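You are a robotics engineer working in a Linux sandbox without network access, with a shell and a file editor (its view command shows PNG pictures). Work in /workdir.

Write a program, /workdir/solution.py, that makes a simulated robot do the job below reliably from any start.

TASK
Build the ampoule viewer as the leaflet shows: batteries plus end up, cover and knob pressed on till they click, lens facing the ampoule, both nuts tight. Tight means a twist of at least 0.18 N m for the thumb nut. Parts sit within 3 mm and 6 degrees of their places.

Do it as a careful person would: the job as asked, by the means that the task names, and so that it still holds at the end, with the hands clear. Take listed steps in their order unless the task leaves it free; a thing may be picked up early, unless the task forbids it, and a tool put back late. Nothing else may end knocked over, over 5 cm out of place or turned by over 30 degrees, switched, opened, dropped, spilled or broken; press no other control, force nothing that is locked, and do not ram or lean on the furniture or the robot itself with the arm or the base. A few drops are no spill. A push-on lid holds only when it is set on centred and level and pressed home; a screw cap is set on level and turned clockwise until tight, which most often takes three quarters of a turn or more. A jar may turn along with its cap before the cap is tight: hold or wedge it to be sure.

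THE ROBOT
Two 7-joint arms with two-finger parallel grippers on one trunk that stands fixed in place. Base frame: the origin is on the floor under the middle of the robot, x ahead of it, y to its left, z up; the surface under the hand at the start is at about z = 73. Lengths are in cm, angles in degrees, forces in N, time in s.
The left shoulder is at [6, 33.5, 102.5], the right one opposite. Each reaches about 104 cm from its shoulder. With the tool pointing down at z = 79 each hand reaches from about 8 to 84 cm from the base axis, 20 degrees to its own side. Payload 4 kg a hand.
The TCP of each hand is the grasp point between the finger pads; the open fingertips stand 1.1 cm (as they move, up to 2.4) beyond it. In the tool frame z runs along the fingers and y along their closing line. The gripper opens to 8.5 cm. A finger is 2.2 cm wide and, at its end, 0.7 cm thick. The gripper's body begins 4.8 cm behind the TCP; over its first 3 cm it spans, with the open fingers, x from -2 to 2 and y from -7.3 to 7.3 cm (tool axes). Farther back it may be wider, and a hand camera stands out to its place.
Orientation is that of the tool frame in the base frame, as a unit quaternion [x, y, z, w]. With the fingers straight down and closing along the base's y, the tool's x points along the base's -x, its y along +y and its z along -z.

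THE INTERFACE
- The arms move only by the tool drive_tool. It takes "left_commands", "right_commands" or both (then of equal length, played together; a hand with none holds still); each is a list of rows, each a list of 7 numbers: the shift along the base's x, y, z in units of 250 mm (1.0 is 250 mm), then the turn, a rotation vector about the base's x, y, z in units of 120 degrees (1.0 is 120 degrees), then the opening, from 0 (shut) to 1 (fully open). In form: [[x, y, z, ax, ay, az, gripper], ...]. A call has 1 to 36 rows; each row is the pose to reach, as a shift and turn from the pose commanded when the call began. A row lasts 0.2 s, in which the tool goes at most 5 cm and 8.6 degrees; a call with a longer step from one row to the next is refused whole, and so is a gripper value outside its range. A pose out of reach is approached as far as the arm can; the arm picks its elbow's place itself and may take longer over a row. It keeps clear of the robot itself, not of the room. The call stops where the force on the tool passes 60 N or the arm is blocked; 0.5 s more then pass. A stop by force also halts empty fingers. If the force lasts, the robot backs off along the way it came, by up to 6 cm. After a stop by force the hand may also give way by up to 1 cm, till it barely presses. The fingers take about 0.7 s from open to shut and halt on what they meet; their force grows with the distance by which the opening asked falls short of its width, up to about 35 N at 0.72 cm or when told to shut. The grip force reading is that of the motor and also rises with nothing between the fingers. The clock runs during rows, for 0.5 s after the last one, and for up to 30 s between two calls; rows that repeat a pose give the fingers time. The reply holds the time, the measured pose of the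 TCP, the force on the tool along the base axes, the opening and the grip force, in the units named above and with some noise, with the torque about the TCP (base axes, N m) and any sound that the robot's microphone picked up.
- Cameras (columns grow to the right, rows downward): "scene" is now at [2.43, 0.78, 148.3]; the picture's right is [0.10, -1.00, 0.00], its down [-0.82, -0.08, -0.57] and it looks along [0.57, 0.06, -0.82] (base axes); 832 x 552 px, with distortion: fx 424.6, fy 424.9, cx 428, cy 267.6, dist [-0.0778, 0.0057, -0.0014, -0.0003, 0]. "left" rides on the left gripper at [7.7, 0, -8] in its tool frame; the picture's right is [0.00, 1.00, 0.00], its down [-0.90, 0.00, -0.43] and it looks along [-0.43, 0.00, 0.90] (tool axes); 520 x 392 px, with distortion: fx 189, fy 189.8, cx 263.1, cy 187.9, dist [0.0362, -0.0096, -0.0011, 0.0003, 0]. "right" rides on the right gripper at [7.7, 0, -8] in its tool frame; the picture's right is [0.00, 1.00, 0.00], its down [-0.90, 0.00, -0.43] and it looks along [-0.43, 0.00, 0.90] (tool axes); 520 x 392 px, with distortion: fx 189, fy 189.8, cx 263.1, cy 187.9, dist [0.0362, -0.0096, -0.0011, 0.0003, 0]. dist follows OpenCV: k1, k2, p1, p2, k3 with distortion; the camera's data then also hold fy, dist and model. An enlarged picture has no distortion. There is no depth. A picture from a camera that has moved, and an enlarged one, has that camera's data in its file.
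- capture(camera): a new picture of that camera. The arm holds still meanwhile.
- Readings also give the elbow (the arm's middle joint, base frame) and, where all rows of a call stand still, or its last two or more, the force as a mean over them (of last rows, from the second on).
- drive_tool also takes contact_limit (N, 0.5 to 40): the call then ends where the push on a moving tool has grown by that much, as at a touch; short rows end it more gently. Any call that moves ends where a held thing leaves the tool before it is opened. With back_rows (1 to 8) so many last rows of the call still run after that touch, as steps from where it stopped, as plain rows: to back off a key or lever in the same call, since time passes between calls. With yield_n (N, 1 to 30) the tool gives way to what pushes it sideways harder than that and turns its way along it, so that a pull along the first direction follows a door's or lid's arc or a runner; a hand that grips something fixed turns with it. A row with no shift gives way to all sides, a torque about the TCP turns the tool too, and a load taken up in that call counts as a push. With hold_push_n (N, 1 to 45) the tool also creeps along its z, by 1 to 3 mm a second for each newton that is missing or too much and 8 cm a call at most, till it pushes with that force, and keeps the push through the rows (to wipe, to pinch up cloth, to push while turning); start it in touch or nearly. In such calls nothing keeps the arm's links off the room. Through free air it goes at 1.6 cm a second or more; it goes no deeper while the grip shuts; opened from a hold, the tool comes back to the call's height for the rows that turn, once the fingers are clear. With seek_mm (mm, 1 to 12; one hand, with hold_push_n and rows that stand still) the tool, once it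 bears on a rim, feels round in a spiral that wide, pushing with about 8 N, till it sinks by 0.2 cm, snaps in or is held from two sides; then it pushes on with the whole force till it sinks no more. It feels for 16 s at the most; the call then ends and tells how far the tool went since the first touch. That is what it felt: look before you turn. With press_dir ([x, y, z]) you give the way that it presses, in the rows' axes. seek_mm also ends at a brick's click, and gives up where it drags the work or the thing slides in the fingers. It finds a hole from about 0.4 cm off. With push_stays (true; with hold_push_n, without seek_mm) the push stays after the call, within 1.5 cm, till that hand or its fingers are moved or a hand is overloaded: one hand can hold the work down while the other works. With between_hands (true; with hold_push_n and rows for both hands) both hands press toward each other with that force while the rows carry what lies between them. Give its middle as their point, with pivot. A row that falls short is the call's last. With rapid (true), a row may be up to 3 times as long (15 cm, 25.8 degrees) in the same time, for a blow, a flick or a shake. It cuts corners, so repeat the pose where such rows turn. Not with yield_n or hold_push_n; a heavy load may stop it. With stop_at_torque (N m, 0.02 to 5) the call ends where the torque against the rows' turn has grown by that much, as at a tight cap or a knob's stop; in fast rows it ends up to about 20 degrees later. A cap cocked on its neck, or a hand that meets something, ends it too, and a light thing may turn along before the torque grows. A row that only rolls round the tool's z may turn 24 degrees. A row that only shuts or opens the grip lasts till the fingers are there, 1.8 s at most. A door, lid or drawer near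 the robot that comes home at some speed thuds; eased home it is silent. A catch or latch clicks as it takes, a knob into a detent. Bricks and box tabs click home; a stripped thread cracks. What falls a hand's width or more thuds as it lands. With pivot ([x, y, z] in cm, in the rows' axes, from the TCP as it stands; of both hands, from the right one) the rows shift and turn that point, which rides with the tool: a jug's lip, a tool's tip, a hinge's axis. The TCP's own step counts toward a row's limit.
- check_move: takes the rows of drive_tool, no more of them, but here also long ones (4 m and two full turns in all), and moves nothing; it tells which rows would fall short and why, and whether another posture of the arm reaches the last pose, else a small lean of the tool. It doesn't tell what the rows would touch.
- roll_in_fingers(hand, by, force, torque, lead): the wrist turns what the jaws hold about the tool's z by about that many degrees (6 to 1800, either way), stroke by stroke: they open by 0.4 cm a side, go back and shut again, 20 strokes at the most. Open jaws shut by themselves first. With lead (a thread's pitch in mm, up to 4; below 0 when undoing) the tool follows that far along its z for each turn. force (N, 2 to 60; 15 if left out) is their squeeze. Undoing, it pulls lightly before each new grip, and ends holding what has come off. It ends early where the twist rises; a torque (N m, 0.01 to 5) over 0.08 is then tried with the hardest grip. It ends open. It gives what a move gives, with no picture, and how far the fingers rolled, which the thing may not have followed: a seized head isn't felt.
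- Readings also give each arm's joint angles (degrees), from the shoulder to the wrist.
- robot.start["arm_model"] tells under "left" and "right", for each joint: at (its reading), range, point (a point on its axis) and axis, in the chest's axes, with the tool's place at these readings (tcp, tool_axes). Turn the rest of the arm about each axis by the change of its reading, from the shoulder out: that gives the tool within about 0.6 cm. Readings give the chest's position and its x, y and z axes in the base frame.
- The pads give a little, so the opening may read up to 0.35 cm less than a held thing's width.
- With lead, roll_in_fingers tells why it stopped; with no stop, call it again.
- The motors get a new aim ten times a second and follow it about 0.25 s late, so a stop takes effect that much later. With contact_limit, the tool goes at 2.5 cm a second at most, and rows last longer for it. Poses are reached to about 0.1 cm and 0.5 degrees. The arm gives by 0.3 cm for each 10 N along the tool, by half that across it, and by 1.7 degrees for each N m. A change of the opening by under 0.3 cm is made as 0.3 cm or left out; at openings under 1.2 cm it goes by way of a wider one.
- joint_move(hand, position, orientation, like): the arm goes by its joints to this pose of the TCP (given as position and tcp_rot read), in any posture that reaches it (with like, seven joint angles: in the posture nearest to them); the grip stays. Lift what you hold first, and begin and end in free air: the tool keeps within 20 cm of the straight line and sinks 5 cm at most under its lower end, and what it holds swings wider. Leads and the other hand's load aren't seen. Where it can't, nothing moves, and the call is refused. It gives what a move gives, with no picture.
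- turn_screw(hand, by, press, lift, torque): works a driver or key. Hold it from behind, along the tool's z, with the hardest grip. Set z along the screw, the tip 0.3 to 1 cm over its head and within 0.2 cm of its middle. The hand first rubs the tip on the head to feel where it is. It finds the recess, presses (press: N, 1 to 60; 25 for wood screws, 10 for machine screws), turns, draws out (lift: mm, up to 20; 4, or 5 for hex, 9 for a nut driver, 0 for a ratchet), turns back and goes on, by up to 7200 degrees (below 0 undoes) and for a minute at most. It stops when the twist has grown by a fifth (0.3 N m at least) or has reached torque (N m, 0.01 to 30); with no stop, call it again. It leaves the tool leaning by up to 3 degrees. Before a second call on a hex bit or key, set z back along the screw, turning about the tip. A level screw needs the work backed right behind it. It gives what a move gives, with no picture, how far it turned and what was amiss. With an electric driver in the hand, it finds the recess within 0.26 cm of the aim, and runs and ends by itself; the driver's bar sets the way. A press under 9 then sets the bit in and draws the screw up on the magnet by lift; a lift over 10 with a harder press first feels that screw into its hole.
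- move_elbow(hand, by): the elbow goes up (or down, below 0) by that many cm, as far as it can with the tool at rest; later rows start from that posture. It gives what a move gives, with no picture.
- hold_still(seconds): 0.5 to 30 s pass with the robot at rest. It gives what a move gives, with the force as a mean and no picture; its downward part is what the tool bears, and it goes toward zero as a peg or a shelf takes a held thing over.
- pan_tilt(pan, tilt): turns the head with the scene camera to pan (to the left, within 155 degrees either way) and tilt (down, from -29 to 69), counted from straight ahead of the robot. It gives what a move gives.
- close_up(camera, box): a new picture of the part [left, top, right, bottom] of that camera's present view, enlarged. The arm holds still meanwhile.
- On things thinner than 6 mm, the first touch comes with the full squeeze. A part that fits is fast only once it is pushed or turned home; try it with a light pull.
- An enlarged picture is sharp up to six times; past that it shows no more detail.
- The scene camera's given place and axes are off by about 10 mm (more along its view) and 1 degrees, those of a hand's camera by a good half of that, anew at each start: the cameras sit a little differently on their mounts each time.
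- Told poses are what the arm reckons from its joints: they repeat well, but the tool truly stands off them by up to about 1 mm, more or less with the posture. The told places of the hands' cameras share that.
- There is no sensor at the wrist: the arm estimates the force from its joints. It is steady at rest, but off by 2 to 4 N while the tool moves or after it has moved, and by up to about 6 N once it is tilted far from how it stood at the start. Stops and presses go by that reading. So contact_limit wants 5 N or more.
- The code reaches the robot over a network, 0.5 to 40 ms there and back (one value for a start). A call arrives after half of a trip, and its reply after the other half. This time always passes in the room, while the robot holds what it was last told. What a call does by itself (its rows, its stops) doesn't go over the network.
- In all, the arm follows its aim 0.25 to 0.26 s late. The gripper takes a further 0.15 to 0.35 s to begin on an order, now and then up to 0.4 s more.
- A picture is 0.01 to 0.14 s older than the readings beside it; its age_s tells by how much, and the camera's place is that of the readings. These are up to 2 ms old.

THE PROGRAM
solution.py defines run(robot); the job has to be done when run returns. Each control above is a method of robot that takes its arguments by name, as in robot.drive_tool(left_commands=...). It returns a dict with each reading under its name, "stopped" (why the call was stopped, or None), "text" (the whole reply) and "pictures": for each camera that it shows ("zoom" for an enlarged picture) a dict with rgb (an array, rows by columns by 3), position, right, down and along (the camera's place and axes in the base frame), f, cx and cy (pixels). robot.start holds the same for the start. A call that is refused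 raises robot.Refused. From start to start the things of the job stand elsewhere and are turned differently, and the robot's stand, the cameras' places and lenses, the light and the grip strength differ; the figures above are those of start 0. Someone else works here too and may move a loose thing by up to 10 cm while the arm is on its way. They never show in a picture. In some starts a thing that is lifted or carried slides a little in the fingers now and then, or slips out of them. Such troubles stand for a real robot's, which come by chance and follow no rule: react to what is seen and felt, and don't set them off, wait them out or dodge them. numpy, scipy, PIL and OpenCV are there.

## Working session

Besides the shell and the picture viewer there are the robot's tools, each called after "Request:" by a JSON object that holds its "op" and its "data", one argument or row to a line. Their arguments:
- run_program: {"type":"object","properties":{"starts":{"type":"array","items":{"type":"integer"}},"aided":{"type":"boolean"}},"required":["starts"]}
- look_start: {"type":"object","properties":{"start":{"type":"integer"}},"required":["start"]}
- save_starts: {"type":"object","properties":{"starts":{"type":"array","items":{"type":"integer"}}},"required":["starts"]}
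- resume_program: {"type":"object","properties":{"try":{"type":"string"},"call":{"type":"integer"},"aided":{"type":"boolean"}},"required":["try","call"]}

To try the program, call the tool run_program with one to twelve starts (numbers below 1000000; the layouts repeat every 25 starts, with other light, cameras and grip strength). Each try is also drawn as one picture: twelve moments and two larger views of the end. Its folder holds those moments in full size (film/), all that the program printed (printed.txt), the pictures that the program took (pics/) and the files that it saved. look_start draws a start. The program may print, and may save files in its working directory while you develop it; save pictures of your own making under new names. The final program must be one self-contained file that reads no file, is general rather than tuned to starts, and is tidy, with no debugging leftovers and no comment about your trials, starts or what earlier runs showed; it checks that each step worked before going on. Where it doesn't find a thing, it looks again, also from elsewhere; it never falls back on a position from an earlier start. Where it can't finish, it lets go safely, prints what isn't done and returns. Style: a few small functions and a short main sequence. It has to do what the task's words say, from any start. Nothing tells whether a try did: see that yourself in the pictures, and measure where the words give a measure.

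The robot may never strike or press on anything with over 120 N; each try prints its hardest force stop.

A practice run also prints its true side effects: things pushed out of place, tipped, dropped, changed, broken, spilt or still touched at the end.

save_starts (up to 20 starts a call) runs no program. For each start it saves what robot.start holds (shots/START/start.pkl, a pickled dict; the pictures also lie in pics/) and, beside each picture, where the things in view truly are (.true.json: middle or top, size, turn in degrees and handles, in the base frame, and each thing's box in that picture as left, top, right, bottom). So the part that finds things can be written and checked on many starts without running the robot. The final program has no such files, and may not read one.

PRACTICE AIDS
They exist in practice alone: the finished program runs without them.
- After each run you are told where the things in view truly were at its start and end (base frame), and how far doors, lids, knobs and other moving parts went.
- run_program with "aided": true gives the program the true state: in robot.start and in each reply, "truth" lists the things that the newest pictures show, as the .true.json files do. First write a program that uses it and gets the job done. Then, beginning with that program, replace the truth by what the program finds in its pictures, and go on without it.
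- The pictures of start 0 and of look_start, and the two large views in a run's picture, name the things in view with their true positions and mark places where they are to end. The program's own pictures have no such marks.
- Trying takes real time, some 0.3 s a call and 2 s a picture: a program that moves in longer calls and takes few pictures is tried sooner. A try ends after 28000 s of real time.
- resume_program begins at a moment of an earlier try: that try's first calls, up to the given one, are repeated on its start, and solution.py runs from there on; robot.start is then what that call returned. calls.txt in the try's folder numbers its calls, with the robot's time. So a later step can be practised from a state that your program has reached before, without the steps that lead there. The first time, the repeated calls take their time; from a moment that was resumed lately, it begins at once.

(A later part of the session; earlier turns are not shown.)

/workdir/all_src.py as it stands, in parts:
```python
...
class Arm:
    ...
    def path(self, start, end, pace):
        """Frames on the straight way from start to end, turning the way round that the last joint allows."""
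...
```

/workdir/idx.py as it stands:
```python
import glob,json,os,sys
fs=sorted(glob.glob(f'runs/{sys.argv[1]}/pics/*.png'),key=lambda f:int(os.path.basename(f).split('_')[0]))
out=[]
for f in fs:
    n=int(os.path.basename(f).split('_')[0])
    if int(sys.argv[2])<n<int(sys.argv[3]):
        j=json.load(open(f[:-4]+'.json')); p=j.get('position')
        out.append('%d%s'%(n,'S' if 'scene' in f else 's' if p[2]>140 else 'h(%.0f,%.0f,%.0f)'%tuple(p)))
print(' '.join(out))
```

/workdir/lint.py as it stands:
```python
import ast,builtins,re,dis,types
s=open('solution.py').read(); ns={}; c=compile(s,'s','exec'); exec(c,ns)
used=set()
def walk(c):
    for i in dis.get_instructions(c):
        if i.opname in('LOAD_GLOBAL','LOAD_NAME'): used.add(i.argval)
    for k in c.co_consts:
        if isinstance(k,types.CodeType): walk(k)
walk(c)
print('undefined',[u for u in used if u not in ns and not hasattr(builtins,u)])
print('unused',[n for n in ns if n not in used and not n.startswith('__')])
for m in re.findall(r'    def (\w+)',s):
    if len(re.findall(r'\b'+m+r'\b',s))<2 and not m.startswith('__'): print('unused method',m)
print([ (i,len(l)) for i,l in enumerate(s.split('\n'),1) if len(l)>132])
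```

```bash
cd /workdir; python3 idx.py 038_start138 28 150; sed -n 78,112p runs/038_start138/calls.txt | tr '\n' ';'; python3 - <<'E'
import glob,cv2,numpy as np,os,json
fs=sorted(glob.glob('runs/038_start138/pics/*.png'),key=lambda f:int(os.path.basename(f).split('_')[0]))
fs=[f for f in fs if int(os.path.basename(f).split('_')[0])>=103][:12]
M=np.zeros((294*3,390*4,3),np.uint8)
for k,f in enumerate(fs):
    i=cv2.resize(cv2.imread(f),(390,294)); cv2.putText(i,f.split('/')[-1],(3,16),0,.6,(0,0,255),2); M[k//4*294:k//4*294+294,k%4*390:k%4*390+390]=i
cv2.imwrite('m1.png',M)
E
```

```text
30S 31s 32s 33s 34s 35s 36s 39h(45,25,99) 44h(50,26,93) 48h(54,-11,110) 49h(54,-11,110) 60h(59,-11,98) 62h(46,20,99) 67h(50,20,93) 71h(54,0,109) 72h(54,0,109) 82h(59,0,98) 86h(46,16,99) 91h(50,16,93) 94h(54,-4,110) 95h(54,-4,110) 106h(59,-4,98) 110h(65,4,98) 114h(69,4,92) 118h(54,6,107) 119h(54,6,107) 120h(54,6,107) 125h(59,6,106) 128h(54,6,108) 129h(54,6,108) 130h(54,6,108) 136h(58,6,106) 139h(54,7,107) 140h(54,7,107) 141h(54,7,107) 146h(58,7,105) 149h(54,7,107)
78 206.7 s close_up;79 208.9 s drive_tool;80 210.2 s drive_tool;81 211.3 s drive_tool;82 213.5 s drive_tool;83 219.0 s drive_tool;84 222.3 s drive_tool;85 224.0 s drive_tool;86 225.6 s drive_tool;87 225.6 s close_up;88 231.5 s drive_tool;89 237.2 s drive_tool;90 237.2 s close_up;91 239.9 s drive_tool;92 241.8 s drive_tool;93 243.7 s drive_tool;94 243.8 s close_up;95 245.4 s drive_tool;96 250.2 s drive_tool;97 250.2 s close_up;98 250.9 s close_up;99 251.0 s close_up;100 253.3 s drive_tool;101 254.7 s drive_tool;102 255.8 s drive_tool;103 257.8 s drive_tool;104 257.8 s close_up;105 259.7 s drive_tool;106 262.2 s drive_tool;107 262.2 s close_up;108 263.0 s close_up;109 263.0 s close_up;110 265.4 s drive_tool;111 266.9 s drive_tool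;112 268.1 s drive_tool;
```

View /workdir/m1.png

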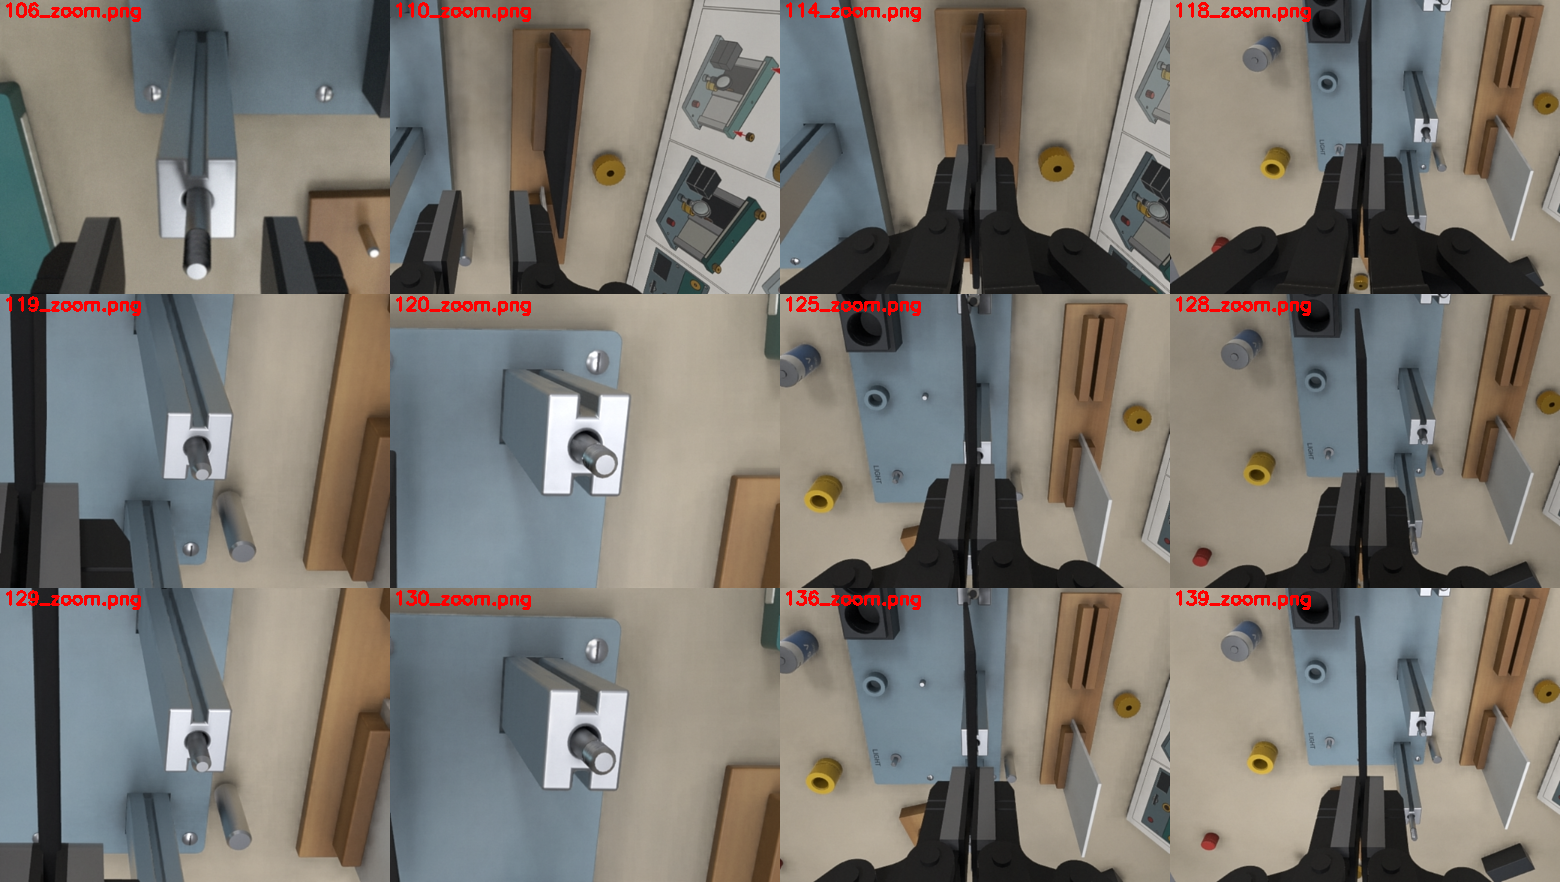

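```bash
cd /workdir && python3 idx.py 038_start138 145 260; python3 - <<'E'
import glob,cv2,numpy as np,os,json
def L(r): return sorted(glob.glob(f'runs/{r}/pics/*.png'),key=lambda f:int(os.path.basename(f).split('_')[0]))
N=lambda f:int(os.path.basename(f).split('_')[0])
a=L('038_start138'); s=next(i for i,f in enumerate(a) if N(f)>150 and 'scene' in f)
fs=[f for f in a if N(f) in(118,)]+a[s-5:s+2]+[f for f in L('037_start113') if 106<=N(f)<=128][:4]
M=np.zeros((294*3,390*4,3),np.uint8)
for k,f in enumerate(fs[:12]):
    i=cv2.resize(cv2.imread(f),(390,294)); cv2.putText(i,f.split('/')[1][4:]+' '+f.split('/')[-1],(3,16),0,.6,(0,0,255),2); M[k//4*294:k//4*294+294,k%4*390:k%4*390+390]=i
cv2.imwrite('m1.png',M)
E
```

```text
146h(58,7,105) 149h(54,7,107) 150h(54,7,107) 151h(54,7,107) 156h(58,8,104) 160h(54,7,107) 161h(54,7,107) 162h(54,7,107) 167h(58,7,105) 170h(54,7,108) 171h(54,7,108) 172h(54,7,108) 179h(58,7,104) 182h(54,7,107) 183h(54,7,107) 184h(54,7,107) 191h(58,8,103) 194h(54,8,105) 195h(54,8,105) 196h(54,8,105) 201h(58,8,102) 205h(53,8,101) 206h(53,8,101) 207h(53,8,101) 210h(58,9,100) 220S 221s 222s 223s 224s 225s 226s 229h(65,4,98) 231S 232s 233s 234s 235s 236s 237s 240h(64,5,98) 242S 243s 244s 245s 246s 247s 248s 249S 250s 251s 252s 253s 254s 255s 258h(58,0,111)
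```

View /workdir/m1.png

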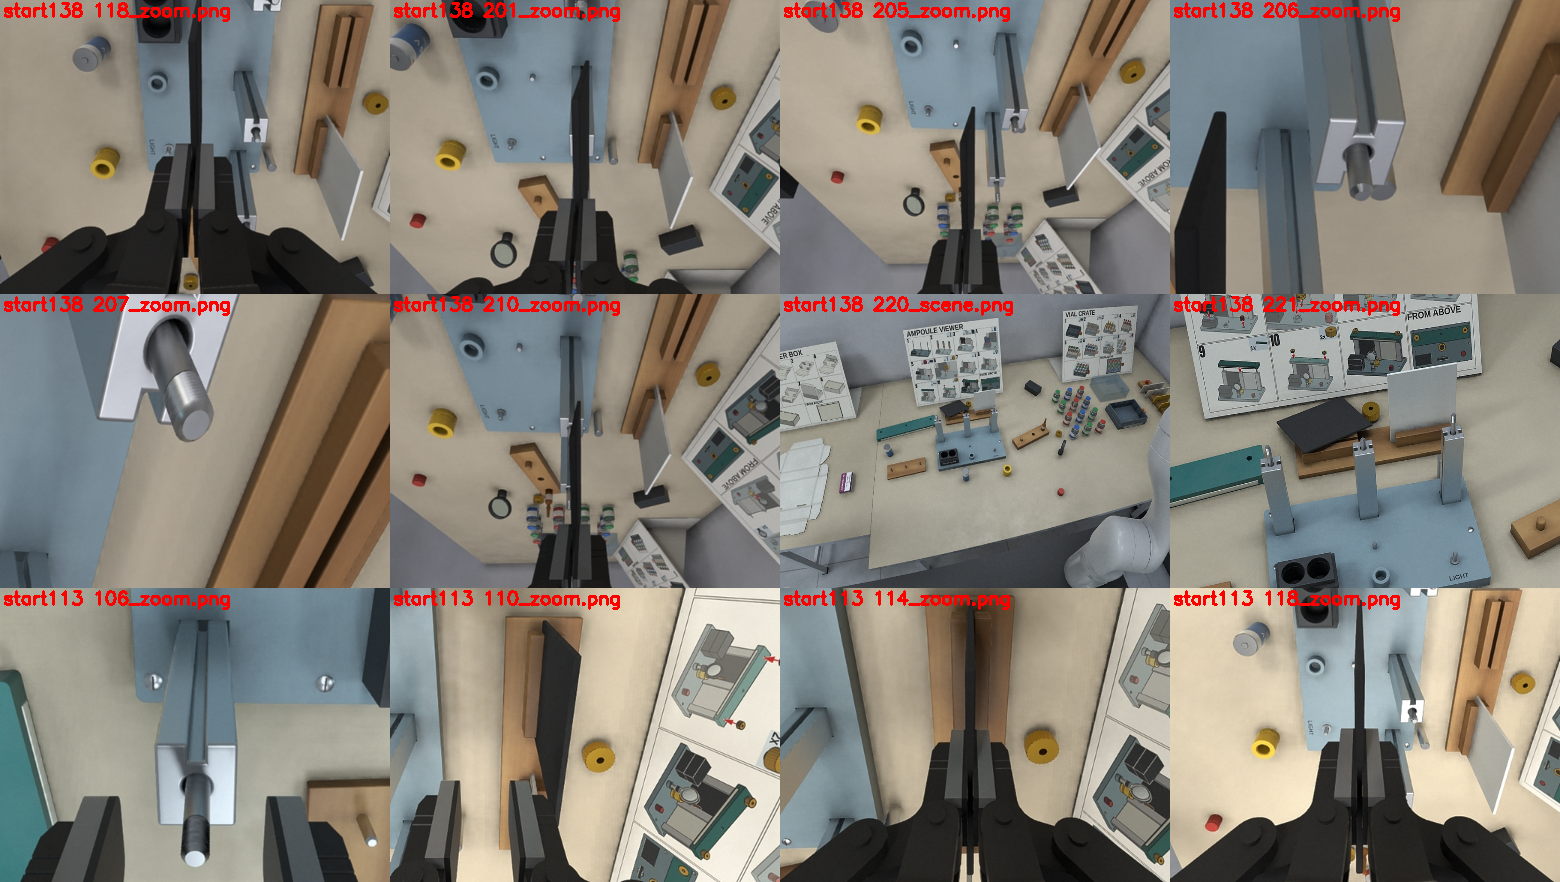

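```bash
cd /workdir && cmp solution.py runs/038_start162/solution.py && python3 lint.py && grep -c "open(\|pickle\|DBG" solution.py
```

```text
undefined []
unused ['run']
[]
0
```

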